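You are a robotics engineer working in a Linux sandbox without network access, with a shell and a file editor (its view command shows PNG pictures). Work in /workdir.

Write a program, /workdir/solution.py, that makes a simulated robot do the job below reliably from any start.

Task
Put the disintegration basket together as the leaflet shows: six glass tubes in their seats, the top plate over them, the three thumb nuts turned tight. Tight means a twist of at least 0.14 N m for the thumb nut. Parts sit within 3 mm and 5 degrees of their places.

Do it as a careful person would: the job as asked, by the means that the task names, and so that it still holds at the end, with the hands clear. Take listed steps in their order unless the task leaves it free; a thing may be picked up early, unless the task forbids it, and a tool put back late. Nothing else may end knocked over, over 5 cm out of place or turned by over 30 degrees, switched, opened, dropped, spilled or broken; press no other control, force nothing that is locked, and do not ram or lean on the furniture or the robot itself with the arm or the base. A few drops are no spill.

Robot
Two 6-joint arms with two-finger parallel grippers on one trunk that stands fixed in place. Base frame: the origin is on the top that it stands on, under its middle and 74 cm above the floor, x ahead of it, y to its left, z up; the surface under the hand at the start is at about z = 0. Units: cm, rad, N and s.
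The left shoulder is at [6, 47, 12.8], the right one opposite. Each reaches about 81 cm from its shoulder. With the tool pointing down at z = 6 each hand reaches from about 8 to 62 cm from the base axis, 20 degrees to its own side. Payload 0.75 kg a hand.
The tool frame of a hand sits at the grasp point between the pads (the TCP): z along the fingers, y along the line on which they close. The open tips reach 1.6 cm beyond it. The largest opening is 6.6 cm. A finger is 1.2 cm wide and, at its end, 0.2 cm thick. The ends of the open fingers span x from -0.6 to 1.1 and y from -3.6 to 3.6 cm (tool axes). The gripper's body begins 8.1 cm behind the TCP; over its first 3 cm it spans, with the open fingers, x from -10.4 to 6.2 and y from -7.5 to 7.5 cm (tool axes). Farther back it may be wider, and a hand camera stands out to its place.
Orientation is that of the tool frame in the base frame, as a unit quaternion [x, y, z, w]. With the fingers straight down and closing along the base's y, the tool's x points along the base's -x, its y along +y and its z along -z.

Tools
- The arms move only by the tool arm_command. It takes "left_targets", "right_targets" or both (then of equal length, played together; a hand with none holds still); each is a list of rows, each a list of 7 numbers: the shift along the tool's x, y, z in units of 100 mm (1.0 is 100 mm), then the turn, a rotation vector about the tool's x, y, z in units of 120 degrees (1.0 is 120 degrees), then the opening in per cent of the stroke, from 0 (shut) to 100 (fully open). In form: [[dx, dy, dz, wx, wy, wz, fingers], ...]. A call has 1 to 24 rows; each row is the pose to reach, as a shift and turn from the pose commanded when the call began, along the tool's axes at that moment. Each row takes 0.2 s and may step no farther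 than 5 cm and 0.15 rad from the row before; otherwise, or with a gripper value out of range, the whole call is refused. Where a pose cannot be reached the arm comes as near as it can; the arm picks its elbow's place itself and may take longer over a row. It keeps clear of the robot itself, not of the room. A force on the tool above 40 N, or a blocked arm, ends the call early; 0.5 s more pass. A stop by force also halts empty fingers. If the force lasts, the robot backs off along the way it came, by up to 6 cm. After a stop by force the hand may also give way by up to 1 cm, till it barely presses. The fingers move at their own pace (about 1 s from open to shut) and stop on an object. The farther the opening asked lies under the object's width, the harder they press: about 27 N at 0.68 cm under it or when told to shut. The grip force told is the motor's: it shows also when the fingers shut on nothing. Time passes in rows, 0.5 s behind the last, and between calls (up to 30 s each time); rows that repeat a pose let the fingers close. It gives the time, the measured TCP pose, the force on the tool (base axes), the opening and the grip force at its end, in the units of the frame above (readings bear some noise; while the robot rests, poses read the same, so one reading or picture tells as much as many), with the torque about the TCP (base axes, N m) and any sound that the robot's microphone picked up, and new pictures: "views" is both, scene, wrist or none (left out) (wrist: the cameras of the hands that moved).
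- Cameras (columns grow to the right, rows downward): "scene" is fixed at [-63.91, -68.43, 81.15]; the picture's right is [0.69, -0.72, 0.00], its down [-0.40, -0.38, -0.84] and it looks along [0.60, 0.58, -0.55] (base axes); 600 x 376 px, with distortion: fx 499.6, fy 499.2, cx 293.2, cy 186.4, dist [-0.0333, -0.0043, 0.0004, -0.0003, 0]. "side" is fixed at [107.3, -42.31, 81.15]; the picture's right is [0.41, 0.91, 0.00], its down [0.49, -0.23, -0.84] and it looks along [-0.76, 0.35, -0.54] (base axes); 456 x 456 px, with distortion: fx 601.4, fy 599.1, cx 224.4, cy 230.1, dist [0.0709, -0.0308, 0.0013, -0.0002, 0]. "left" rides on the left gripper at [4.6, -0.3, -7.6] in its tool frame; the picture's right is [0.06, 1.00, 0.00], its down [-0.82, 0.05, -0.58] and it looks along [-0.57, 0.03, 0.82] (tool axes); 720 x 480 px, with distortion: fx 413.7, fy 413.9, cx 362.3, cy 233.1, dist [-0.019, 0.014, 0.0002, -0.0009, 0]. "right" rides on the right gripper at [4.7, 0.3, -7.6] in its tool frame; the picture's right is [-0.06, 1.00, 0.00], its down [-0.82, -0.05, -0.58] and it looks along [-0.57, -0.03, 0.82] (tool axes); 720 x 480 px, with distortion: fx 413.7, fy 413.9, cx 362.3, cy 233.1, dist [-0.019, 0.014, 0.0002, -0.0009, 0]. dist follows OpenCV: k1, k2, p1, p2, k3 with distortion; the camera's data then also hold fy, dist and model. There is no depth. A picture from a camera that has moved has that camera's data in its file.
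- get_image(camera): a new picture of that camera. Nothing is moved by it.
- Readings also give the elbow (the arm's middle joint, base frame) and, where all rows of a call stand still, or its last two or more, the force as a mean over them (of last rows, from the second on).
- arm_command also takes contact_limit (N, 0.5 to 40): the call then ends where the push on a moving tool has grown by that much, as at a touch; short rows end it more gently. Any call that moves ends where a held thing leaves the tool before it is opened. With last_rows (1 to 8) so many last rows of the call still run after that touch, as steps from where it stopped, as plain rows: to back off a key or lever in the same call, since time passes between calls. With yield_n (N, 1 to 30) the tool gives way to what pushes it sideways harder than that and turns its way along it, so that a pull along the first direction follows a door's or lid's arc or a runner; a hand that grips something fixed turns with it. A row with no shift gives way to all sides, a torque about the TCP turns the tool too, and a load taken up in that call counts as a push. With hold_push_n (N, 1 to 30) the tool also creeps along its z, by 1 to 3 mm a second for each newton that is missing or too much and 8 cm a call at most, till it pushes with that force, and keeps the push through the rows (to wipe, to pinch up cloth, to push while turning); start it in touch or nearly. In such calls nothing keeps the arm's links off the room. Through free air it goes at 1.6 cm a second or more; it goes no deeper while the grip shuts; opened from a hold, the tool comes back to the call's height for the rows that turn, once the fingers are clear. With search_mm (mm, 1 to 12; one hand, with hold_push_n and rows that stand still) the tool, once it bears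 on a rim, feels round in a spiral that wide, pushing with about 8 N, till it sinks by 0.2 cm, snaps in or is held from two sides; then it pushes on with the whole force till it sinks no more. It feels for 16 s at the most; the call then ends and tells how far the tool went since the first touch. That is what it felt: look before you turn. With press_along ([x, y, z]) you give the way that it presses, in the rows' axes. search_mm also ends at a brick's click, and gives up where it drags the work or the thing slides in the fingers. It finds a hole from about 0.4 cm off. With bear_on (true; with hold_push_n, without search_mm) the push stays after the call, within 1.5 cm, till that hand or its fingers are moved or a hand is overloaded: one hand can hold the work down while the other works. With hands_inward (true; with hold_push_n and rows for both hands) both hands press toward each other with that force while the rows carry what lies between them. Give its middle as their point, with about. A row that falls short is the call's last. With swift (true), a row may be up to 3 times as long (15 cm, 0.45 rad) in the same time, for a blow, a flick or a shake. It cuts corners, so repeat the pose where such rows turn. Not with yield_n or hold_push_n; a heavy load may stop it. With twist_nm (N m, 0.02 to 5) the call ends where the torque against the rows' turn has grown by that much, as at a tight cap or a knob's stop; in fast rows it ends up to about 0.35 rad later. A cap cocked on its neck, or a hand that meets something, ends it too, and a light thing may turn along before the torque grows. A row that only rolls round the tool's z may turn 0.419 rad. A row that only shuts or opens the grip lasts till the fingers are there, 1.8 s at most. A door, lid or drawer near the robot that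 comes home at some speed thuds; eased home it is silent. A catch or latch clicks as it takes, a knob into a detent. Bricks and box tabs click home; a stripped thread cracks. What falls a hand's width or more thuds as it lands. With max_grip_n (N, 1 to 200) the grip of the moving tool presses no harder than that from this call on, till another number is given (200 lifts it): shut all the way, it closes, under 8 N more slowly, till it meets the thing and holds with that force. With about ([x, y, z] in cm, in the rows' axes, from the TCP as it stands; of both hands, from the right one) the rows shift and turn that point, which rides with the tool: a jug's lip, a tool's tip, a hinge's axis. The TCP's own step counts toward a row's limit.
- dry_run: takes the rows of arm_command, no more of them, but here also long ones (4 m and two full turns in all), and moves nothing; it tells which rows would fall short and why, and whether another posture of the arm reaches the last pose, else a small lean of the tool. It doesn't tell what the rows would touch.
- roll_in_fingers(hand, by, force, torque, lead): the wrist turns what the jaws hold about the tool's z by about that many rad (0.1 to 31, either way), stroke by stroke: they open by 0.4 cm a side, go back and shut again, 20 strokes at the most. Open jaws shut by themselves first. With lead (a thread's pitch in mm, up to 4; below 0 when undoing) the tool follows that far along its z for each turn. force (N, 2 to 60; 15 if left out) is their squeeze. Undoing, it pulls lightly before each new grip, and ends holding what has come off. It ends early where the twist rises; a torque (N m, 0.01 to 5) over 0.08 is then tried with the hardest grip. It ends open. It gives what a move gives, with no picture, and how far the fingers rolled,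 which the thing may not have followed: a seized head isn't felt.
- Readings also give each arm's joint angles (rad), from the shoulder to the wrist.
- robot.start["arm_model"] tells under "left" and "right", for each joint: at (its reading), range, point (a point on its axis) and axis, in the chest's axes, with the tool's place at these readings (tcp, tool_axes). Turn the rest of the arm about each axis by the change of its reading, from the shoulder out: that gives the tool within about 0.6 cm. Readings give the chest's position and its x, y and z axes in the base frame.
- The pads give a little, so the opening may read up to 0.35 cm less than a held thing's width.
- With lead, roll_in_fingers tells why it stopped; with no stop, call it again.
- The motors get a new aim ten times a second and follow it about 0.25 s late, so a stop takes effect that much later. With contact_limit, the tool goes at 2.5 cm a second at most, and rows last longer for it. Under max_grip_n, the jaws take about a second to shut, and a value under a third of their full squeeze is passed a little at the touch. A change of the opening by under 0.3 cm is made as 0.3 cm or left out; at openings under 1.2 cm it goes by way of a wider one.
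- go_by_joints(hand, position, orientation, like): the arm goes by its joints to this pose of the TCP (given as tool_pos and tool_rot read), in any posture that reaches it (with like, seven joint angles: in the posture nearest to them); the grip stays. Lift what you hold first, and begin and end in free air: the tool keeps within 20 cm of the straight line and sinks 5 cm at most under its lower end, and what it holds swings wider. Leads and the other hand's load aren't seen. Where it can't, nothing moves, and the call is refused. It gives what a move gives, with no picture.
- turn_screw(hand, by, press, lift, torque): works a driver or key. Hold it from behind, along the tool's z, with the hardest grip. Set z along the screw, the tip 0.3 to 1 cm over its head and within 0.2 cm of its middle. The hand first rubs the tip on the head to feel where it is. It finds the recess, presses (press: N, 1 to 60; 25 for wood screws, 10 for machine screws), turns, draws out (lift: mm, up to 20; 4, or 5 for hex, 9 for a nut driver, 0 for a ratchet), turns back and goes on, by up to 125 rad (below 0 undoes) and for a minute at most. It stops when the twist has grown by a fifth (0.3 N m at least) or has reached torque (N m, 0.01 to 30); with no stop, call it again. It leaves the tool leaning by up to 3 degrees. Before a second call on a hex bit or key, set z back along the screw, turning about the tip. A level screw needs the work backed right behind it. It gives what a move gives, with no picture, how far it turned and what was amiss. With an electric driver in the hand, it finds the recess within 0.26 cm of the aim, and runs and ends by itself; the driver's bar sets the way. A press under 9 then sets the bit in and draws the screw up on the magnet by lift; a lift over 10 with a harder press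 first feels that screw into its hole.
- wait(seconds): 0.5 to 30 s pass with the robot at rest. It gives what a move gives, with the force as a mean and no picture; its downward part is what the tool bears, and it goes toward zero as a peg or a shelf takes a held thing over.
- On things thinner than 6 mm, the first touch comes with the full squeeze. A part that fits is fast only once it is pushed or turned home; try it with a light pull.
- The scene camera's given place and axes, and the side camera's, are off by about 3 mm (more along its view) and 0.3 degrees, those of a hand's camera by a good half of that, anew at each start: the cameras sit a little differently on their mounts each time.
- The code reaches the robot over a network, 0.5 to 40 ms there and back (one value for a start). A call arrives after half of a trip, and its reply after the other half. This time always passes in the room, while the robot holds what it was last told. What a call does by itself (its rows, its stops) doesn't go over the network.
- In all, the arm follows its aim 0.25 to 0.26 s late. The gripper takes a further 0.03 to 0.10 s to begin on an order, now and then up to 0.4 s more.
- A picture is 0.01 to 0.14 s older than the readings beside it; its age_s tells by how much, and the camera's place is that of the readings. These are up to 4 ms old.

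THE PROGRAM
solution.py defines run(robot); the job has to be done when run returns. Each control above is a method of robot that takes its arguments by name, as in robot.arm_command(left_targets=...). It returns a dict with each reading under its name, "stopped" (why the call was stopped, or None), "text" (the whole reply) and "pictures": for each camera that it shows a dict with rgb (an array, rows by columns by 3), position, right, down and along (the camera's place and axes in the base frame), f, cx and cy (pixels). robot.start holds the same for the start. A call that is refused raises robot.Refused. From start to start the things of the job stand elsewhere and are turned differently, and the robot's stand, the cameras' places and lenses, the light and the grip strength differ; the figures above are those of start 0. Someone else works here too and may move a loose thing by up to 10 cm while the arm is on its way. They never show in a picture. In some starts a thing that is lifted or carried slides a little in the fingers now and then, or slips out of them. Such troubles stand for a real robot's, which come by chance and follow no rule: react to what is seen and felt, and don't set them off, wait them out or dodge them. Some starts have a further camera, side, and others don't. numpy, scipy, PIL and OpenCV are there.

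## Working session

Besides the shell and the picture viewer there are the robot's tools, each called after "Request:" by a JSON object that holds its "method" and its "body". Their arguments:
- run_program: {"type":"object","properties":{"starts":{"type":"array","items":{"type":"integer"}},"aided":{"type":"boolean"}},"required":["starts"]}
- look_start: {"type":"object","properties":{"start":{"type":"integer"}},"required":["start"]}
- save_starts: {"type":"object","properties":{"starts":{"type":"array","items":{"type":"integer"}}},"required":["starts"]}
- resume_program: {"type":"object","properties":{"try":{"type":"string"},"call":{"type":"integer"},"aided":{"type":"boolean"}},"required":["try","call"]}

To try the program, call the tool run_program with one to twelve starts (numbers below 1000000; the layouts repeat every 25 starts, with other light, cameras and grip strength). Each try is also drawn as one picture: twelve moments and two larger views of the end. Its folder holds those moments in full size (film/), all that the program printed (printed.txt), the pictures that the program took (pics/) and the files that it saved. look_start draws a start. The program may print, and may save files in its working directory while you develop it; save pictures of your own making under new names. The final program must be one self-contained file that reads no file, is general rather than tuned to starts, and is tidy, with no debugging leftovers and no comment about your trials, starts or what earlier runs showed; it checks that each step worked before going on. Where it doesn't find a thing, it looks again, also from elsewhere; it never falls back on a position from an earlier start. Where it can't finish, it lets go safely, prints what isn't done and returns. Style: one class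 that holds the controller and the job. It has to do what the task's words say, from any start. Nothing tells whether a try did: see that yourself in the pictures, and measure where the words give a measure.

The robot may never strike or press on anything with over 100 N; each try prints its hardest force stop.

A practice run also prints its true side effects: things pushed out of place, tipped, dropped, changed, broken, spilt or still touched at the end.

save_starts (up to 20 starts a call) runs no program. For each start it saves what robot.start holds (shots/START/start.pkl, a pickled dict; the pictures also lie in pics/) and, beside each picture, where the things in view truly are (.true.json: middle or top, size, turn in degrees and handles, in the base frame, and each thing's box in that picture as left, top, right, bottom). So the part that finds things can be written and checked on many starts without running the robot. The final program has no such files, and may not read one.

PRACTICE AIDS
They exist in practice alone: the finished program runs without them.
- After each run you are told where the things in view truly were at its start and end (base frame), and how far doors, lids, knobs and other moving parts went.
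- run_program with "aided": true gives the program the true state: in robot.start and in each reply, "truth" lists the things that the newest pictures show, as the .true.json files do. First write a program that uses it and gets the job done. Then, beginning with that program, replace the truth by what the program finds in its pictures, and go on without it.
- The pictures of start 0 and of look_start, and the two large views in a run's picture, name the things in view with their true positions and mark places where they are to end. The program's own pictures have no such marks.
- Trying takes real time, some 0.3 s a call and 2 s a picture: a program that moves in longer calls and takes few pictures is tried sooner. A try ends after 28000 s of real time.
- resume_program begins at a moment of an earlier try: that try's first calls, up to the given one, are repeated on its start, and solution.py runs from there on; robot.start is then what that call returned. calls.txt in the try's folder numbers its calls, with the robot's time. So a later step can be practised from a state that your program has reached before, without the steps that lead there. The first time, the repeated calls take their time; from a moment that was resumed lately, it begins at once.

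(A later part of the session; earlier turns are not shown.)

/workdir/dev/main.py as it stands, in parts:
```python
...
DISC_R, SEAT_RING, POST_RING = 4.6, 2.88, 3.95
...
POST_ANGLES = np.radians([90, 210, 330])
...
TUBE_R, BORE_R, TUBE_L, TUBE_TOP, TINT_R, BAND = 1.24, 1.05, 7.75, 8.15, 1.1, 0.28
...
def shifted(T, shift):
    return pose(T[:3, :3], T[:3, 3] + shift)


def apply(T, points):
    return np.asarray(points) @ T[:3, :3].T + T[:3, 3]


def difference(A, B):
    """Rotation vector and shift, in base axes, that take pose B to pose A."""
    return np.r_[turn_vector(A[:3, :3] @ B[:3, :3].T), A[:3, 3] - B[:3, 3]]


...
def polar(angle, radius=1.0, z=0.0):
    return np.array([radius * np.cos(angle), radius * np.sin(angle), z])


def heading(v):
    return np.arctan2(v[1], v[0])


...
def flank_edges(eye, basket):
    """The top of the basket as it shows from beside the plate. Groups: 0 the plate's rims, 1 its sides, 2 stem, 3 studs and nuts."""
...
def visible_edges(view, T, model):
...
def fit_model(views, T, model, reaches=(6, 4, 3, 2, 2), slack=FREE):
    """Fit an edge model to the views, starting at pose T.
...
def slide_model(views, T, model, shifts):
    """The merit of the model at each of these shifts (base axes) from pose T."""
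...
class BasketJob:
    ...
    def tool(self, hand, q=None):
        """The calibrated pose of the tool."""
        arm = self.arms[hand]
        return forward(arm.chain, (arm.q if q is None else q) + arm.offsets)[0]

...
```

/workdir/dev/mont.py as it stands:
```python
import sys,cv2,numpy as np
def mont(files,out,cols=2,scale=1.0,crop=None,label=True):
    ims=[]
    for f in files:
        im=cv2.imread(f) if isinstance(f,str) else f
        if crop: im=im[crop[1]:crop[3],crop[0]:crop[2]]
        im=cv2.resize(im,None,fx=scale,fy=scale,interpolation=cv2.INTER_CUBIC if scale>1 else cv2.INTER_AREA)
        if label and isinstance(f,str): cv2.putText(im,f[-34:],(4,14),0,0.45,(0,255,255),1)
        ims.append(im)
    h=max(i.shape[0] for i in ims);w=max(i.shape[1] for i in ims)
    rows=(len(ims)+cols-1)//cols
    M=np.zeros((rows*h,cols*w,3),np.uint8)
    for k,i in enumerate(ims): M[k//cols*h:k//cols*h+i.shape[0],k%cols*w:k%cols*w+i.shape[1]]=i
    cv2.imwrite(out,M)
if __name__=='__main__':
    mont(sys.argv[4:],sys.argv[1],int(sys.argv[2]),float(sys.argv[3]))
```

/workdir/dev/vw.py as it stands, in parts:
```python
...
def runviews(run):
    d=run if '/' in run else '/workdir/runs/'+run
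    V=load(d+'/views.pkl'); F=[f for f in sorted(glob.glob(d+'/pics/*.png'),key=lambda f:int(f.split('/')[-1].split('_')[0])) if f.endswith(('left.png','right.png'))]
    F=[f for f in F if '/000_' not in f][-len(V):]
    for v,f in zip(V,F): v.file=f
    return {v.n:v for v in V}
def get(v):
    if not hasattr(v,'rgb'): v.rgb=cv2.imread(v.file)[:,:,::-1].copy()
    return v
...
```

```bash
cd /workdir; cat src/p3*.py
```

```text
# ---------------------------------------------------------------------------------- pictures

def make_view(picture):
    rgb = np.asarray(picture['rgb'], np.uint8)
    axes = np.array([picture['right'], picture['down'], picture['along']], float).T
    return Record(rgb=rgb, pose=pose(nearest_rotation(axes), picture['position']),
                  focal=np.array([picture['f'], picture.get('fy', picture['f'])]),
                  centre=np.array([picture['cx'], picture['cy']]),
                  dist=np.array(picture.get('dist', np.zeros(5)), float))


def blur(image, sigma):
    return cv2.GaussianBlur(image, (0, 0), sigma)


def layers(view):
    """Brightness, greenness and blueness of the picture, each lightly smoothed."""
    r, g, b = cv2.split(blur(view.rgb.astype(np.float32), 0.7))
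    colour = [blur(c, 0.8) for c in (g - (r + b) / 2, b - r)]
    return cv2.merge([0.3 * r + 0.59 * g + 0.11 * b] + colour)


def to_pixels(view, points):
    """Pixel positions of points given in the camera's axes."""
    depth = np.maximum(points[..., 2], 0.5)
    x, y = points[..., 0] / depth, points[..., 1] / depth
    r = np.minimum(x * x + y * y, 2.0)
    k1, k2, p1, p2, k3 = view.dist
    return np.stack([x * k + 2 * p1 * x * y + p2 * (r + 2 * x * x),
                     y * k + 2 * p2 * x * y + p1 * (r + 2 * y * y)], -1) * view.focal + view.centre


def project(view, points):
    return to_pixels(view, apply(inv(view.pose), points))


def rays(view, pixels):
    K = np.array([[view.focal[0], 0, view.centre[0]], [0, view.focal[1], view.centre[1]], [0, 0, 1]])
    xy = cv2.undistortPoints(np.reshape(pixels, (-1, 1, 2)).astype(float), K, view.dist)[:, 0]
    return np.c_[xy, np.ones(len(xy))] @ view.pose[:3, :3].T


def on_level(view, pixels, z):
    """Where the rays through these pixels meet the level z."""
    d = rays(view, pixels)
    eye = view.pose[:3, 3]
    return eye + d * ((z - eye[2]) / np.minimum(d[:, 2], -1e-3))[:, None]


def sample(image, pixels, outside=None):
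    """Interpolated picture values at pixel positions of any shape."""
    flat = np.reshape(pixels, (-1, 2)).astype(np.float32)
    count = len(flat)
    grid = np.resize(flat, (count // 1024 + 1, 1024, 2))
    border = cv2.BORDER_REPLICATE if outside is None else cv2.BORDER_CONSTANT
    values = cv2.remap(image, grid, None, cv2.INTER_LINEAR, borderMode=border, borderValue=outside or 0)
    return values.reshape(-1, *image.shape[2:])[:count].reshape(*np.shape(pixels)[:-1], *image.shape[2:])


def finger_mask(view):
    """True where the picture shows the room, False on the hand's own fingers and at the border."""
    mask = np.full(view.rgb.shape[:2], 255, np.uint8)
    for side in (-1, 1):
        corners = FINGER_HULL * (1, side, 1) + (0, side * view.opening / 2, 0)
        seen = apply(inv(view.mount), np.vstack([a + s * (b - a) for a, b in itertools.combinations(corners, 2)
                                                 for s in (0, 0.25, 0.5, 0.75, 1)]))
        seen = seen[seen[:, 2] > 1.5]
        cv2.fillConvexPoly(mask, cv2.convexHull(np.rint(to_pixels(view, seen)).astype(np.int32)), 0)
    return cv2.erode(mask, np.ones((9, 9), np.uint8), borderValue=0).astype(np.float32) / 255


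def prepared(view):
    """The view with its layers and finger mask worked out."""
    if not hasattr(view, 'layers'):
        view.layers, view.free, view.slopes = layers(view), finger_mask(view), {}
    return view


def beside(view, load):
    """The view without what the part in the hand hides."""
    mask = np.ones(view.rgb.shape[:2], np.float32)
    holes = [cylinder_surface(BORE_R, 0.3, 0.3, 0.4) + polar(a, SEAT_RING) for a in SEAT_ANGLES if load.kind == 'plate']
    for k, points in enumerate([PART_SKIN[load.kind]] + holes):
        pixels = project(view, apply(view.tool @ load.held, points))
        cv2.fillConvexPoly(mask, cv2.convexHull(np.rint(pixels).astype(np.int32)), min(k, 1))
    return Record(**{**vars(prepared(view)), 'free': view.free * cv2.erode(mask, np.ones((7, 7))), 'slopes': {}})


# ------------------------------------------------------------------------------- edge models
# An edge model is an array with a row per point: position, outward normal, tangent, polarity
# (1: brighter outside, 2: greener outside, 3: either; negative: inside; 0: any change) and the number of its group.

def rim_edges(centre, radius, count, polarity=0, group=0):
    a = (np.arange(count) + 0.5) * 2 * np.pi / count
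    out = np.c_[np.cos(a), np.sin(a), np.zeros(count)]
    return np.c_[centre + radius * out, out, np.cross(Z, out), np.tile((polarity, group), (count, 1))]


def side_edges(centre, radius, low, high, count, eye, polarity=0, group=0):
    """The two outlines of an upright cylinder as seen from eye."""
    to_eye = eye[:2] - np.asarray(centre)[:2]
    if norm(to_eye) < 1.5 * radius:
        return np.zeros((0, 11))
    rows = []
    for side in (-1, 1):
        out = polar(heading(to_eye) + side * np.arccos(radius / norm(to_eye)))
        rows += [np.r_[centre[:2] + radius * out[:2], z, out, Z, polarity, group] for z in np.linspace(low, high, count)]
    return np.array(rows)


def behind(points, eye, centre, radius, low, high):
    """Which points an upright cylinder hides from eye."""
    d = eye - points[:, :3]
    offset = points[:, :2] - np.asarray(centre)[:2]
    rise = np.where(np.abs(d[:, 2]) < 1e-6, 1e-6, d[:, 2])
    ends = np.sort(np.clip([(low - points[:, 2]) / rise, (high - points[:, 2]) / rise], 0, 1), axis=0)
    t = np.clip(-(offset * d[:, :2]).sum(1) / ((d[:, :2] ** 2).sum(1) + 1e-9), ends[0], ends[1])
    return (norm(offset + t[:, None] * d[:, :2], axis=1) < radius) & (ends[1] > ends[0])


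def near_side(E, eye):
    """For each point of a rim, the cosine between its outward normal and the way to the eye, seen along z."""
    return (E[:, 3:5] * unit(eye[:2] - E[:, :2])).sum(1)


def mouth_edges(centre, eye, count, group=0):
    """The pale green ring that the end of a tube shows; from close by, the band under it shows too."""
    if norm(eye - centre) > 17:
        return np.vstack([rim_edges(centre, TUBE_R, count, -3, group), rim_edges(centre, BORE_R, count, 3, group)])
    outer = rim_edges(centre, TUBE_R + 0.015, count, 0, group)
    outer[near_side(outer, eye) > 0.15, 2] -= BAND
    return np.vstack([outer, rim_edges(centre, BORE_R - 0.005, count, 0, group)])


def frame_edges(eye, filled=()):
    """Groups: 0 base rim, 1 empty seats, 2 posts, 3 studs, 10 + k the mouth of the tube in seat k."""
    seats = [polar(a, SEAT_RING) for a in SEAT_ANGLES]
    posts = [polar(a, POST_RING) for a in POST_ANGLES]
    E = np.vstack([rim_edges(FRAME_TOP * Z, DISC_R, 90, -1, 0)]
                  + [rim_edges(seat + SEAT_EDGE * Z, SEAT_R, 30, 1, 1) for k, seat in enumerate(seats) if k not in filled])
    for post in posts:
        E = E[~behind(E, eye, post, POST_R + 0.15, FRAME_TOP, POST_TOP + 0.1)]
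    E = np.vstack([E] + [side_edges(p, POST_R, 2.2, SHOULDER - 0.4, 10, eye, 0, 2) for p in posts]
                  + [side_edges(p, STUD_R, SHOULDER + 0.6, POST_TOP - 0.3, 3, eye, 0, 3) for p in posts])
    for k in filled:
        E = E[~behind(E, eye, seats[k], TUBE_R + 0.12, FRAME_TOP, TUBE_TOP + 0.1)]
    return np.vstack([E] + [mouth_edges(seats[k] + TUBE_TOP * Z, eye, 24, 10 + k) for k in filled])


def plate_edges(eye, bright=1):
    """Groups: 0 rim, 1 tube holes, 2 eyes for the studs, 3 stem. In the hand's shadow the plate need not be bright."""
    E = np.vstack([rim_edges(PLATE_TOP * Z, DISC_R + 0.015, 90, -bright, 0)]
                  + [rim_edges(polar(a, SEAT_RING, PLATE_TOP), HOLE_R, 30, bright, 1) for a in SEAT_ANGLES]
                  + [rim_edges(polar(a, POST_RING, PLATE_TOP), EYE_R, 12, bright, 2) for a in POST_ANGLES])
    E = E[~behind(E, eye, 0 * Z, STEM_R + 0.15, PLATE_TOP, STEM_TOP + 0.1)]
    return np.vstack([E, side_edges(0 * Z, STEM_R, 1.8, STEM_TOP - 0.4, 8, eye, 0, 3)])


def basket_edges(eye, basket):
    """The edges of the basket as far as it is put together; what shows of the frame under the plate is group 4."""
    if not basket.capped:
        return frame_edges(eye, basket.filled)
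    E = plate_edges(eye - SHOULDER * Z)
    E[:, 2] += SHOULDER
    under = frame_edges(eye)
    outer = (under[:, :2] @ unit(eye[:2]) > 0.5 * norm(under[:, :2], axis=1)) & np.isin(under[:, 10], (0, 2))
    under = under[outer & ~behind(under, eye, 0 * Z, DISC_R + 0.1, SHOULDER, TUBE_TOP)]
    under[:, 10] = 4
    E = np.vstack([E[E[:, 10] != 2], under])
    for stud, post in enumerate(polar(a, POST_RING) for a in POST_ANGLES):
        radius, top = (NUT_R + 0.1, POST_TOP + 0.7) if stud in basket.nuts else (STUD_R + 0.1, POST_TOP)
        E = E[~behind(E, eye, post, radius, TUBE_TOP - 0.1, top)]
        if stud not in basket.nuts:
            E = np.vstack([E, side_edges(post, STUD_R, TUBE_TOP + 0.3, POST_TOP - 0.15, 5, eye, 0, 2)])
    return E


def green_rings(eye, basket):
    """The mouths of the tubes as they show through the top plate from close by."""
    E = np.vstack([rim_edges(polar(a, SEAT_RING, TUBE_TOP), radius, 30, polarity)
                   for a in SEAT_ANGLES for radius, polarity in ((TUBE_R, -2), (BORE_R, 2))])
    E = E[~behind(E, eye, 0 * Z, STEM_R + 0.15, TUBE_TOP, SHOULDER + STEM_TOP + 0.1)]
    for stud in basket.nuts:
        E = E[~behind(E, eye, polar(POST_ANGLES[stud], POST_RING), NUT_R + 0.1, TUBE_TOP - 0.1, POST_TOP + 0.7)]
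    return E


def flank_edges(eye, basket):
    """The top of the basket as it shows from beside the plate. Groups: 0 the plate's rims, 1 its sides, 2 stem, 3 studs and nuts."""
    upper, lower = rim_edges(TUBE_TOP * Z, DISC_R, 90), rim_edges(SHOULDER * Z, DISC_R, 90)
    rows = [upper[near_side(upper, eye) > 0.3], lower[near_side(lower, eye) > 0.3],
            side_edges(0 * Z, DISC_R, SHOULDER + 0.1, TUBE_TOP - 0.1, 6, eye, 0, 1),
            side_edges(0 * Z, STEM_R, TUBE_TOP + 0.7, SHOULDER + STEM_TOP - 0.3, 10, eye, 0, 2)]
    for stud, post in enumerate(polar(a, POST_RING) for a in POST_ANGLES):
        if post @ unit(eye * (1, 1, 0)) > -2.5:
            radius, low = (NUT_R, TUBE_TOP + COLLAR_H) if stud in basket.nuts else (STUD_R, TUBE_TOP)
            rows.append(side_edges(post, radius, low + 0.15, POST_TOP - 0.05, 6, eye, 0, 3))
    return np.vstack(rows)


def end_arc(z, radius, way, eye, count, polarity=0, group=0):
    """The part of a cylinder's end that belongs to its outline; way is 1 for the upper end and -1 for the lower."""
    E = rim_edges(z * Z, radius, count, polarity, group)
    E = E[near_side(E, eye) * np.sign((eye[2] - z) * way) < -0.35]
    E[:, 3:6] = way * Z
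    return E


def tube_edges(eye):
    """Groups: 0 the end nearer to the eye, 1 the other end, 2 the sides."""
    if eye[2] < TUBE_L / 2:
        return tube_edges(eye * (1, 1, -1) + TUBE_L * Z) * np.r_[np.tile((1, 1, -1), 3), 1, 1] + np.eye(11)[2] * TUBE_L
    steep = unit(eye - TUBE_L * Z)[2]
    if steep > 0.65:
        body = np.vstack([end_arc(0, TUBE_R, -1, eye, 40, 0, 1), side_edges(0 * Z, TUBE_R - 0.01, 0.4, TUBE_L - 1.5, 10, eye, 0, 2)])
        return np.vstack([mouth_edges(TUBE_L * Z, eye, 40), body[~behind(body, eye, 0 * Z, TUBE_R + 0.05, TUBE_L - BAND, TUBE_L)]])
    return np.vstack([end_arc(TUBE_L, TUBE_R, 1, eye, 40, -2, 0), end_arc(0, TUBE_R, -1, eye, 40, -2, 1),
                      side_edges(0 * Z, TINT_R, 0.6, TUBE_L - 0.6, 16, eye, -2, 2)])


def nut_edges(eye, dark_hole=True):
    """Groups: 0 the rim of a face, 1 the hole, 2 the collar, 3 the knurled sides."""
    steep = unit(eye - NUT_H / 2 * Z)[2]
    dark = dark_hole and norm(eye) > 13
    hole = rim_edges(NUT_H * Z, THREAD_R, 16, dark, 1) if steep > 0 else rim_edges(0 * Z, MOUTH_R, 16, dark, 1)
    collar = rim_edges(0 * Z, COLLAR_R, 30, 0, 2)
    if steep > 0.62:
        return np.vstack([rim_edges(NUT_H * Z, FACE_R, 36, 0, 0), hole])
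    if steep < -0.62:
        face = rim_edges(COLLAR_H * Z, FACE_R, 36, 0, 0)
        return np.vstack([face[~behind(face, eye, 0 * Z, COLLAR_R, 0, COLLAR_H - 0.01)], hole, collar[near_side(collar, eye) > 0.6]])
    faces = np.vstack([rim_edges(z * Z, NUT_R, 36, 0, 0) for z in (COLLAR_H, NUT_H)])
    collar = np.vstack([collar[near_side(collar, eye) > 0.3], side_edges(0 * Z, COLLAR_R, 0.06, 0.3, 3, eye, 0, 2)])
    faces = faces[(near_side(faces, eye) > 0.3) & ~behind(faces, eye, 0 * Z, COLLAR_R, 0, COLLAR_H - 0.01)]
    rows = [faces, collar[~behind(collar, eye, 0 * Z, NUT_R + 0.05, COLLAR_H, NUT_H)],
            side_edges(0 * Z, NUT_R, COLLAR_H + 0.1, NUT_H - 0.1, 6, eye, 0, 3)]
    return np.vstack(rows + [hole] * bool(abs(steep) > 0.3))


def knurl_edges(eye):
    """Points on the side of a nut, where the picture changes round it but not along it."""
    E = np.vstack([rim_edges(z * Z, NUT_R, 60) for z in (COLLAR_H + 0.12, NUT_H - 0.4, NUT_H - 0.12)])
    E = E[near_side(E, eye) > 0.5]
    return np.c_[E[:, :3], E[:, 6:9], np.tile(Z, (len(E), 1)), E[:, 9:]]


def model_of(part):
    models = {'tube': tube_edges, 'nut': lambda eye: nut_edges(eye, abs(part.pose[2, 2]) > 0.9),
              'plate': lambda eye: plate_edges(eye, int(norm(eye) > 14)), 'basket': lambda eye: basket_edges(eye, part)}
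    return models[part.kind]


# ------------------------------------------------------------------------------ edge fitting

def edges_in_picture(view, M, E):
    """Pixels and outward picture normals of the model's points; M takes the model to the camera."""
    P = apply(M, E[:, :3])
    pixels = to_pixels(view, P)
    outward = to_pixels(view, P + 0.01 * E[:, 3:6] @ M[:3, :3].T) - pixels
    along = to_pixels(view, P + 0.01 * E[:, 6:9] @ M[:3, :3].T) - pixels
    normals = unit(np.c_[along[:, 1], -along[:, 0]])
    return pixels, normals * np.where((normals * outward).sum(1) < 0, -1, 1)[:, None]


def edge_strength(view, pixels, normals, polarity, offsets):
    """How steeply the picture changes across each edge point, at these offsets along its normal."""
    step = offsets[1] - offsets[0]
    s = np.r_[offsets[0] - step, offsets, offsets[-1] + step]
    line = pixels[:, None] + s[None, :, None] * normals[:, None]
    along = np.c_[-normals[:, 1], normals[:, 0]][:, None]
    profile = sum(sample(view.layers, line + k * along) for k in (-1, 0, 1)) / 3
    slope = (profile[:, 2:] - profile[:, :-2]) / (2 * step)
    polarity = polarity[:, None]
    brighter, greener = slope[..., 0] * np.sign(polarity), 3 * slope[..., 1] * np.sign(polarity)
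    return np.choose(np.abs(polarity).astype(int), [norm(slope * (1, 2.5, 0.8), axis=2), brighter, greener,
                                                    np.maximum(brighter, 0) + np.maximum(greener, 0)])


def search_edges(view, pixels, normals, polarity, reach):
    """The offset to the picture's edge for each point, and whether one was found."""
    s = np.arange(-reach - 0.5, reach + 0.51, 0.5)
    d = edge_strength(view, pixels, normals, polarity, s)
    middle = d[:, 1:-1]
    peak = (middle >= d[:, :-2]) & (middle > d[:, 2:]) & (middle > 1.5)
    merit = np.where(peak, np.sqrt(np.clip(middle, 0, 20)) * np.exp(-0.5 * (s[1:-1] / (0.8 * reach)) ** 2), 0)
    k, i = merit.argmax(1) + 1, np.arange(len(d))
    a, b, c = d[i, k - 1], d[i, k], d[i, k + 1]
    return s[k] + 0.5 * np.clip(0.5 * (a - c) / np.minimum(a - 2 * b + c, -1e-6), -1, 1), merit.max(1) > 0


def visible_edges(view, T, model):
    M = inv(view.pose) @ T
    E = model(inv(M)[:3, 3])
    if len(E) == 0:
        return M, E, np.zeros((0, 2)), np.zeros((0, 2))
    pixels, normals = edges_in_picture(view, M, E)
    seen = sample(view.free, pixels, 0) > 0.5
    return M, E[seen], pixels[seen], normals[seen]


FREE = np.array([0.2, 0.2, 0.2, 5, 5, 5])
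LEVEL = np.array([0.003, 0.003, 0.2, 5, 5, 0.05])


def fit_model(views, T, model, reaches=(6, 4, 3, 2, 2), slack=FREE):
    """Fit an edge model to the views, starting at pose T.

    slack is how far the pose may plausibly lie from T: turns about and shifts along its own axes.
    """
    start, prior = T, np.diag(1.0 / np.asarray(slack, float) ** 2)
    result = Record(pose=T, score=0.0, count=0, groups={}, information=prior)
    for reach in reaches:
        rows = []
        for view in views:
            M, E, pixels, normals = visible_edges(prepared(view), T, model)
            if len(E):
                offset, found = search_edges(view, pixels, normals, E[:, 9], reach)
                slopes = [((to_pixels(view, apply(M @ nudge(d), E[:, :3])) - pixels) * normals).sum(1) / 1e-4
                          for d in np.eye(6) * 1e-4]
                rows.append(np.c_[np.array(slopes).T, offset, found, E[:, 9:]])
        if not rows:
            return result
        rows = np.vstack(rows)
        J, offset, found, by_colour, group = rows[:, :6], rows[:, 6], rows[:, 7] > 0, np.abs(rows[:, 8]) > 1, rows[:, 9]
        moved = difference(inv(start) @ T, np.eye(4))
        step = np.zeros(6)
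        for _ in range(6):
            weight = found / (1 + ((offset - J @ step) / (0.35 * reach)) ** 2) ** 2
            information = J.T @ (J * weight[:, None])
            step = np.linalg.solve(information + prior, J.T @ (weight * offset) - prior @ moved)
        T = T @ nudge(step)
        good = found & (np.abs(offset - J @ step) < 1.0 + 0.5 * by_colour)
        result = Record(pose=T, score=good.mean(), count=len(good), information=information,
                        groups={int(g): good[group == g].mean() for g in np.unique(group)})
    return result


def edge_field(image, seen, floor):
    """The slopes of a picture along x and y, those well over floor cut down to length 1."""
    gx, gy = (cv2.Sobel(blur(image, 1.0), cv2.CV_32F, *d) / 8 for d in ((1, 0), (0, 1)))
    scale = (seen / (np.hypot(gx, gy) + floor)).astype(np.float32)
    return gx * scale, gy * scale


def slide_model(views, T, model, shifts):
    """The merit of the model at each of these shifts (base axes) from pose T."""
    total, count = np.zeros(len(shifts)), 0
    for view in views:
        M, E, _, normals = visible_edges(prepared(view), T, model)
        pixels = to_pixels(view, apply(M, E[:, :3])[None] + (shifts @ view.pose[:3, :3])[:, None])
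        for kind in np.unique(np.abs(E[:, 9])).astype(int):
            mix, chosen = ((1, 0, 0), (1, 0, 0), (0, 3, 0), (1, 3, 0))[kind], np.abs(E[:, 9]) == kind
            if mix not in view.slopes:
                view.slopes[mix] = cv2.merge(edge_field(blur(view.layers @ np.float32(mix), 0.7), view.free, 1.5))
            across = (sample(view.slopes[mix], pixels[:, chosen], 0) * normals[chosen]).sum(2)
            total += (across * np.sign(E[chosen, 9]) if kind else 1.3 * np.abs(across) - 0.3).sum(1)
        count += len(E)
    return total / max(count, 20)


def locate(view, starts, model, shifts, slack):
    """Search for the model at these shifts from each of the start poses, and fit it at the best."""
    merits = np.array([slide_model([view], T, model, shifts) for T in starts])
    k, n = np.unravel_index(merits.argmax(), merits.shape)
    return fit_model([view], shifted(starts[k], shifts[n]), model, (6, 4, 3, 2, 2), slack)


def square_grid(half, step):
    a = np.arange(-half, half + 1e-6, step)
    return np.array([(x, y, 0.0) for x in a for y in a])


def around(point, half):
    return point[0] - half, point[1] - half, point[0] + half, point[1] + half


def straight_edges(a, b, count, outward, polarity=0, group=0):
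    a, b = np.asarray(a, float), np.asarray(b, float)
    points = a + ((np.arange(count) + 0.5) / count)[:, None] * (b - a)
    return np.c_[points, np.tile(np.r_[outward, unit(b - a), polarity, group], (count, 1))]


def see_fingertips(views):
    """Where the point between the fingertips lies in the camera's axes, from pictures with the fingers wide open."""
    outline = np.vstack([straight_edges((0.9, 0.38, 1.2), (1.5, 1.5, -1.6), 14, (1, 0, 0.5), 1),
                         straight_edges((0.73, 0, TIP), (-0.05, 0, TIP + 0.01), 8, -Y, 1),
                         straight_edges((-0.3, 0.04, 1.18), (-1.29, 0.31, -1.57), 14, -Y, 1)])
    outline[:, 1] += STROKE / 2
    outline = np.vstack([outline, outline * np.r_[np.tile((1, -1, 1), 3), 1, 1]])
    bare = [Record(**{**vars(prepared(v)), 'pose': v.mount, 'free': np.ones_like(v.free), 'slopes': {}}) for v in views]
    shifts = np.array(list(itertools.product(np.arange(-0.54, 0.55, 0.06), repeat=3)))
    start = pose(None, shifts[slide_model(bare[:4], pose(), lambda eye: outline, shifts).argmax()])
    fit = fit_model(bare, start, lambda eye: outline, (6, 4, 2, 2), [0.0003] * 3 + [0.3] * 3)
    return apply(inv(bare[0].pose) @ fit.pose, (PAD_X, 0, TIP)) if fit.score > 0.6 else None
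```

```bash
cd /workdir; cat dev/d47.py; cat dev/e32.py; cat dev/trace_.py; cat dev/vw.py
```

```text
from at import *
from vw import *
import mont,sys,time
run=sys.argv[1]; V=runviews(run); ims=[]
for n in sys.argv[2:]:
    v=get(V[int(n)]); b=v.basket; m=lambda e:flank_edges(e,b); t=time.time()
    way=polar(heading(v.tool[:3,2])); 
    shifts=np.array([a*way+c*np.cross(Z,way)+d*Z for a in np.arange(-1.2,1.21,.3) for c in np.arange(-1.4,1.41,.07) for d in np.arange(-1,1.01,.07)])
    M=slide_model([v],b.pose,m,shifts); k=M.argmax()
    f=locate(v,[b.pose],m,shifts,(.01,.01,.02,.3,.3,.3))
    d=(f.pose-b.pose)[:3,3]; far=norm(shifts-shifts[k],axis=1)>.5
    print(n,'merit %.2f second %.2f'%(M[k],M[far].max()),'score %.2f/%d'%(f.score,f.count),f.groups,'shift',np.array([d@way,d@np.cross(Z,way),d[2]]),'turn',difference(f.pose,b.pose)[:3]*57,'%.2fs'%(time.time()-t))
    im=v.rgb[:,:,::-1].copy(); 
    M_,E,px,nn=visible_edges(v,f.pose,m)
    for p in px: cv2.circle(im,tuple(np.rint(p).astype(int)),1,(0,0,255),-1)
    ims.append(im)
mont.mont(ims,'/workdir/v/a.png',2,1.0)
from trace_ import *
class J(Job):
    def make_fork(s,stud,plan):
        h=other_hand(plan.hand); s.log('FORK',h,plan.second,plan.fork[:3,3],plan.fork[:3,2])
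        s.look(h)
        s.settle(h, plan.fork @ pose(None, -3.3 * Z), 0.2, (0, 0, TIP)); s.look(h)
        s.settle(h, plan.fork, 0.2, (0, 0, TIP)); s.look(h); s.see_nut(plan.hand,stud)
        raise Stop()
def run(robot): go(robot,most=0,ck=open('/workdir/dev/ck.txt').read().strip(),cls=J)
"""dev wrapper: logs steps, keeps view records and checkpoints"""
from main import *
from harness import *
import main,re,os,time,traceback,sys,glob
np.set_printoptions(precision=2,suppress=True,linewidth=200)
class Stop(BaseException): pass
class Job(BasketJob):
    steps=0
    def log(s,*a):
        with open('trace.txt','a') as f: print(f'[{s.robot.n+s.robot.base} {s.robot.clock:.0f}s]',*a,file=f)
    def look(s,h):
        v=super().look(h); v.n=s.robot.n+s.robot.base
        a=s.arms[h]; m=Record(**{k:x for k,x in vars(v).items() if k!='rgb'}); m.truth=s.robot.truth; m.load=a.load and Record(**vars(a.load))
        m.basket=s.basket and pickle.loads(pickle.dumps(s.basket))
        with open('views.pkl','ab') as f: pickle.dump(m,f)
        return v
    def near(s,name,p):
        T=[t for t in s.robot.truth or [] if name in t['name'] and 'holder' not in t['name']]
        if not T: return ''
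        t=min(T,key=lambda t:norm(t['centre']-p)); return f"err {p-t['centre']} t{t['tilt']}"
    def centre(s,kind,T): return apply(T,{'tube':TUBE_L/2,'nut':.6,'plate':2.33,'basket':4.575}[kind]*Z)
    def relocate(s,part,view,*a,**k):
        b=part.pose
        try: f=super().relocate(part,view,*a,**k)
        except Trouble: s.log('  relocate FAILED',part.kind,b[:3,3]); raise
        s.log('  see',part.kind,part.pose[:3,3],'d',difference(part.pose,b)[2:]*(57,1,1,1),'%.2f/%d'%(f.score,f.count),s.near({'basket':'frame'}.get(part.kind,part.kind),s.centre(part.kind,part.pose))); return f
    def see_load(s,view):
        l=s.arms[view.hand].load; f=super().see_load(view)
        s.log('  held',l.kind,l.held[:3,3],l.held[:3,2],'%.2f'%f.score,s.near(l.kind,s.centre(l.kind,f.pose))); return f
    def survey(s,*a):
        if s.__dict__.pop('skip',0): return
        s.log('survey'); super().survey(*a)
        s.log('  found',len(s.boards),[(p.kind[0],*np.round(s.centre(p.kind,p.pose),1).tolist(),float(round(getattr(p,"merit",p.pose[2,2]),2))) for p in s.parts])
    def move(s,h,goal,step=1.0,**o):
        super().move(h,goal,step,**o)
        if o.get('learn') is False: s.log('  press lag',(s.tool(h)-goal)[:3,3],'F',s.arms[h].force)
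    def sink(s,h,goal,point,depth):
        n=s.robot.n; q=s.arms[h].q; r=super().sink(h,goal,point,depth)
        s.log('  SUNK %.2f/%.2f'%(r,depth),'calls',s.robot.n-n,'off',(apply(s.tool(h),point)-apply(goal,point))[:2],'F',s.arms[h].force); return r
    def grip(s,h,w,**o):
        r=super().grip(h,w,**o); s.log('  grip',h,'%.2f'%w,'->',r,s.tool(h)[:3,3]); return r
    def next_step(s):
        s.steps+=1; pickle.dump(({k:v for k,v in s.__dict__.items() if k!='robot'},{}),open(f'ck_{s.robot.n+s.robot.base}.pkl','wb'))
        b=s.basket; s.log('STEP',s.steps,sorted(b.filled),b.capped,b.nuts,b.tight,'cpu %.0f'%time.process_time())
        if s.until and s.until(s): raise Stop()
        try: super().next_step()
        except (Trouble,ValueError) as t:
            s.log('TROUBLE',t,[f'{f.name}:{f.lineno}' for f in traceback.extract_tb(t.__traceback__) if 'main' in f.filename][1:]); s.troubles+=1
            if s.troubles>s.most: raise Stop()
            raise
for name in ('take','set_down','mate','shift_basket','stand_tube','tighten','recover'):
    if hasattr(BasketJob,name):
        def f(s,*a,_n=name,**k):
            s.log(' '+_n,*[x.kind for x in a if hasattr(x,'kind')],*['z %s o %.1f c %.1f'%(x.pose[:3,2],x.opening,x.cost) for x in a if hasattr(x,'back')]); return getattr(BasketJob,_n)(s,*a,**k)
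        setattr(Job,name,f)
def go(robot,until=None,most=3,ck=None,cls=Job,first=None):
    R=Proxy(robot); R.base=0; t0=time.time(); cls.until=staticmethod(until) if until else None; cls.most=most; cls.troubles=0
    try:
        if ck:
            j,_=restore(cls,R,ck); j.__dict__.setdefault('surveys',1); j.__dict__.setdefault('doubtful',[]); j.troubles=0; R.base=int(re.findall(r'ck_(\d+)',ck)[0])
            if first: first(j); raise Stop()
            j.skip=True
        else: j=cls(R)
        j.assemble()
    except Stop: pass
    b=j.basket
    print('END',b and (len(b.filled),b.capped,b.nuts,b.tight),'troubles',j.troubles,'calls',R.n,'sim %.0f real %.0f cpu %.0f'%(R.clock,time.time()-t0,time.process_time()))
def _tr(s,stud):
    p=stud_pose(s.basket,stud)[:3,3]
    T=[t for t in s.robot.truth or [] if t['name']=='thumb nut']; F=[t for t in s.robot.truth or [] if 'frame' in t['name'] or t['name']=='basket top plate']
    t=min(T,key=lambda t:norm(t['centre']-p)) if T else None
    return (t and (t['centre'],t['yaw'],t['tilt'])),[(f['centre'],f['yaw']) for f in F[:1]]
def _centre(s,h,stud,*a,**k):
    r=BasketJob.see_nut(s,h,stud,*a,**k); s.log('  nut height %.2f'%r,'yaw %.0f'%np.degrees(heading(s.basket.pose[:3,0])),_tr(s,stud)); return r
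def _stroke(s,h,an,tw):
    n=s.robot.n; r=BasketJob.stroke(s,h,an,tw)
    if r!='easy':
        x=[x for x in s.robot.recent if 'twist_nm' in x[0]][-1][1]
        s.log('  stroke',r,'ask %.3f angle %.1f'%(tw,an),'twist %.3f'%x[h+'_ft_torque'][2],'open',x[h+'_opening'],(x['stopped'] or '')[:70])
    return r
def _note(s,r):
    if hasattr(s,'robot') and hasattr(s.robot,'base'):
        L=[l for l in r.get('text','').split('\n') if any(w in l for w in ('crack','sound','click','hear','thud'))]
        if L: s.log('   TEXT',L)
    return BasketJob.note(s,r)
Job.see_nut=_centre; Job.stroke=_stroke; Job.note=_note
"""vw.py RUN N [N..]: overlays of the views taken at these calls"""
import sys; sys.path.insert(0,'/workdir/dev')
from main import *
from harness import *
import glob,mont
np.set_printoptions(precision=2,suppress=True,linewidth=200)
def runviews(run):
    d=run if '/' in run else '/workdir/runs/'+run
    V=load(d+'/views.pkl'); F=[f for f in sorted(glob.glob(d+'/pics/*.png'),key=lambda f:int(f.split('/')[-1].split('_')[0])) if f.endswith(('left.png','right.png'))]
    F=[f for f in F if '/000_' not in f][-len(V):]
    for v,f in zip(V,F): v.file=f
    return {v.n:v for v in V}
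def get(v):
    if not hasattr(v,'rgb'): v.rgb=cv2.imread(v.file)[:,:,::-1].copy()
    return v
if __name__=='__main__':
    V=runviews(sys.argv[1]); ims=[]; raw='raw' in sys.argv
    for n in sys.argv[2:]:
        if n=='raw': continue
        v=get(V[max(k for k in V if k<=int(n))]); im=v.rgb[:,:,::-1].copy()
        if v.load and not raw: overlay(v,v.tool@v.load.held,model_of(v.load),im)
        if v.basket and not raw: overlay(beside(v,v.load) if v.load else v,v.basket.pose,model_of(v.basket),im)
        cv2.putText(im,n,(4,16),0,.6,(0,255,255),2); ims.append(im)
    mont.mont(ims,'/workdir/v/a.png',2 if len(ims)>1 else 1,1.0 if len(ims)>1 else 1.8)
```

View /workdir/v/a.png

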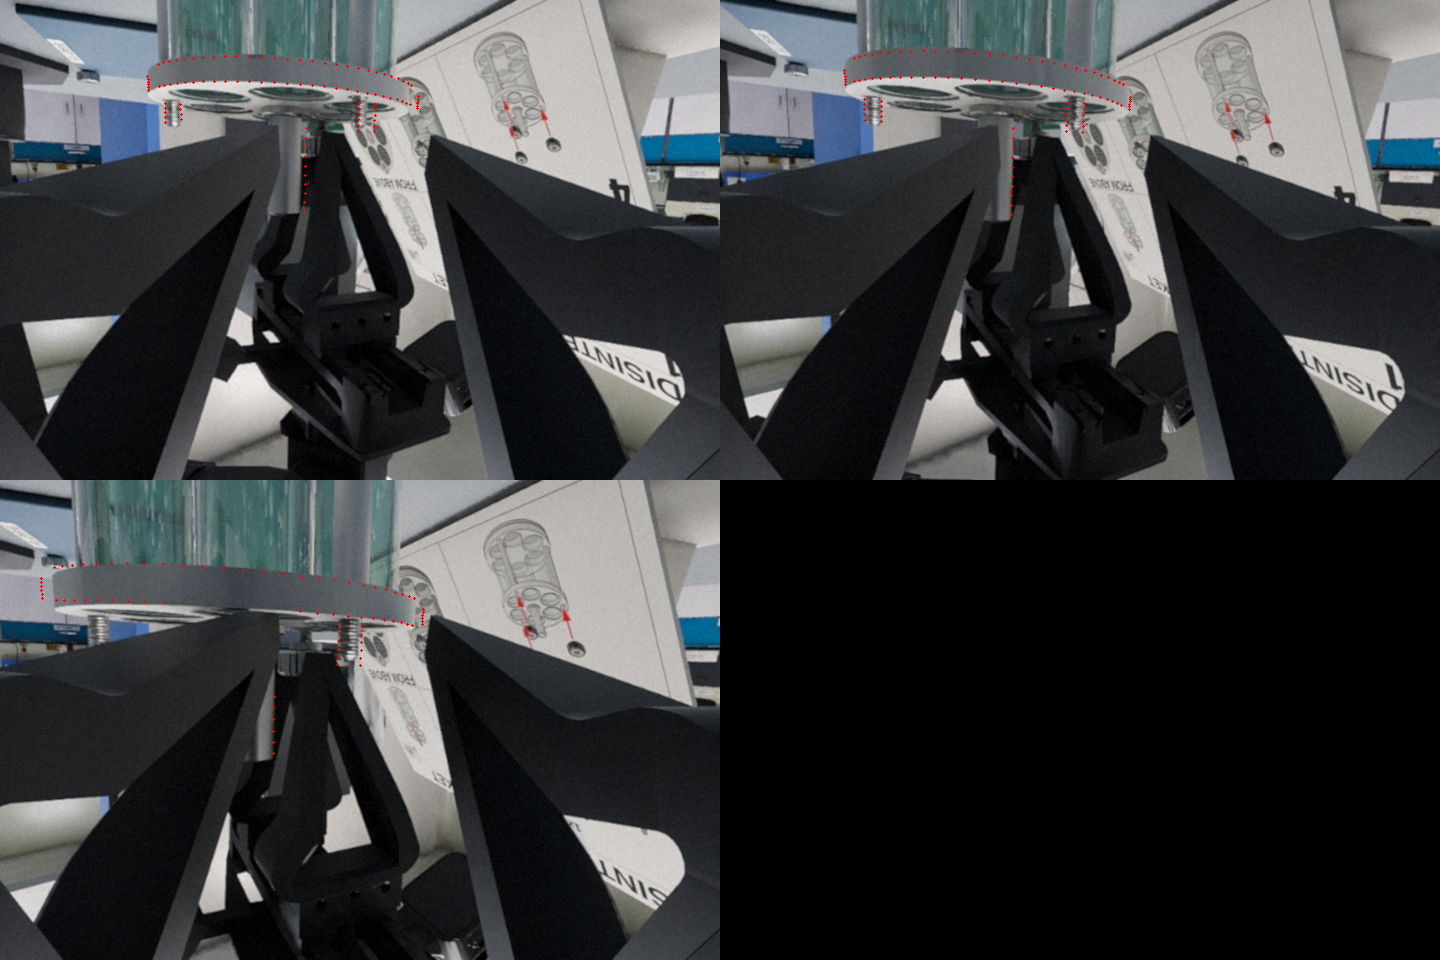

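```bash
cd /workdir/dev; cat > d48.py <<'E'
from at import *
from vw import *
import mont,sys,time
run=sys.argv[1]; V=runviews(run); ims=[]
for n in sys.argv[2:]:
    v=get(V[int(n)]); b=v.basket; m=lambda e:flank_edges(e,b); t=time.time()
    way=polar(heading(v.tool[:3,2])); 
    shifts=np.array([a*way+c*np.cross(Z,way)+d*Z for a in np.arange(-1.2,1.21,.15) for c in np.arange(-1.2,1.21,.08) for d in np.arange(-1,1.01,.08)])
    M=slide_model([v],b.pose,m,shifts); k=M.argmax()
    print(n,'best',shifts[k]@way,shifts[k]@np.cross(Z,way),shifts[k][2],M[k], 'by along',[ '%.2f'%x for x in M.reshape(17,-1).max(1)])
    for sl,re in (((.01,.01,.02,.3,.3,.3),(6,4,3,2,2)),((.02,.02,.05,.5,.5,.5),(8,6,6,4,4,3,2,2))):
        f=fit_model([v],shifted(b.pose,shifts[k]),m,re,sl)
        P=[apply(T,polar(a,POST_RING,TUBE_TOP)) for a in POST_ANGLES for T in (f.pose,b.pose)]
        s=min(range(3),key=lambda i:norm(P[2*i+1]-v.tool[:3,3])); d=P[2*s]-P[2*s+1]
        print('   score %.2f/%d'%(f.score,f.count),{g:round(float(x),2) for g,x in f.groups.items()},'shift at stud',np.array([d@way,d@np.cross(Z,way),d[2]]),'turn',difference(f.pose,b.pose)[:3]*57,'%.2fs'%(time.time()-t))
    im=v.rgb[:,:,::-1].copy(); 
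    M_,E,px,nn=visible_edges(v,f.pose,m)
    im=cv2.resize(im[:260,:480],None,fx=3,fy=3,interpolation=cv2.INTER_CUBIC)
    for p in px: cv2.circle(im,tuple(np.rint(p*3+1).astype(int)),2,(0,0,255),-1)
    ims.append(im)
cv2.imwrite('/workdir/v/a.png',np.vstack([ims[0],ims[-1]]))
E
python3 d48.py 043_start12 490 496 500
```

```text
490 best 0.449999999999999 -0.159999999999999 0.5199999999999991 0.5146218053030966 by along ['0.42', '0.47', '0.45', '0.45', '0.48', '0.46', '0.50', '0.47', '0.49', '0.49', '0.47', '0.51', '0.46', '0.46', '0.45', '0.48', '0.49']
   score 0.70/100 {0: 0.59, 1: 0.83, 2: 1.0, 3: 0.77} shift at stud [ 0.43 -0.1   0.57] turn [-0.54  0.11 -0.85] 0.57s
   score 0.66/99 {0: 0.57, 1: 0.83, 2: 0.9, 3: 0.67} shift at stud [ 0.44 -0.1   0.57] turn [-0.88 -0.06 -0.94] 0.58s
496 best 0.2999999999999991 -0.07999999999999895 0.5999999999999992 0.48070503967909745 by along ['0.37', '0.36', '0.43', '0.39', '0.43', '0.44', '0.40', '0.46', '0.43', '0.47', '0.48', '0.47', '0.45', '0.44', '0.40', '0.46', '0.48']
   score 0.62/102 {0: 0.46, 1: 0.67, 2: 0.9, 3: 0.83} shift at stud [ 0.28 -0.08  0.61] turn [ 0.22 -0.38  0.32] 0.43s
   score 0.67/102 {0: 0.5, 1: 0.92, 2: 0.8, 3: 0.88} shift at stud [ 0.24 -0.08  0.62] turn [ 0.08 -0.66  0.52] 0.45s
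500 best 0.29999999999999916 1.1202504904867443e-15 0.4399999999999993 0.3978744332526049 by along ['0.17', '0.23', '0.27', '0.26', '0.28', '0.34', '0.37', '0.31', '0.29', '0.35', '0.40', '0.36', '0.29', '0.28', '0.26', '0.28', '0.26']
   score 0.61/77 {0: 0.53, 1: 0.83, 2: 1.0, 3: 0.5} shift at stud [ 0.34 -0.06  0.46] turn [ 0.37 -0.51 -0.03] 0.45s
   score 0.69/77 {0: 0.65, 1: 0.92, 2: 0.8, 3: 0.58} shift at stud [ 0.47 -0.11  0.36] turn [-0.8   0.07 -0.44] 0.46s
```

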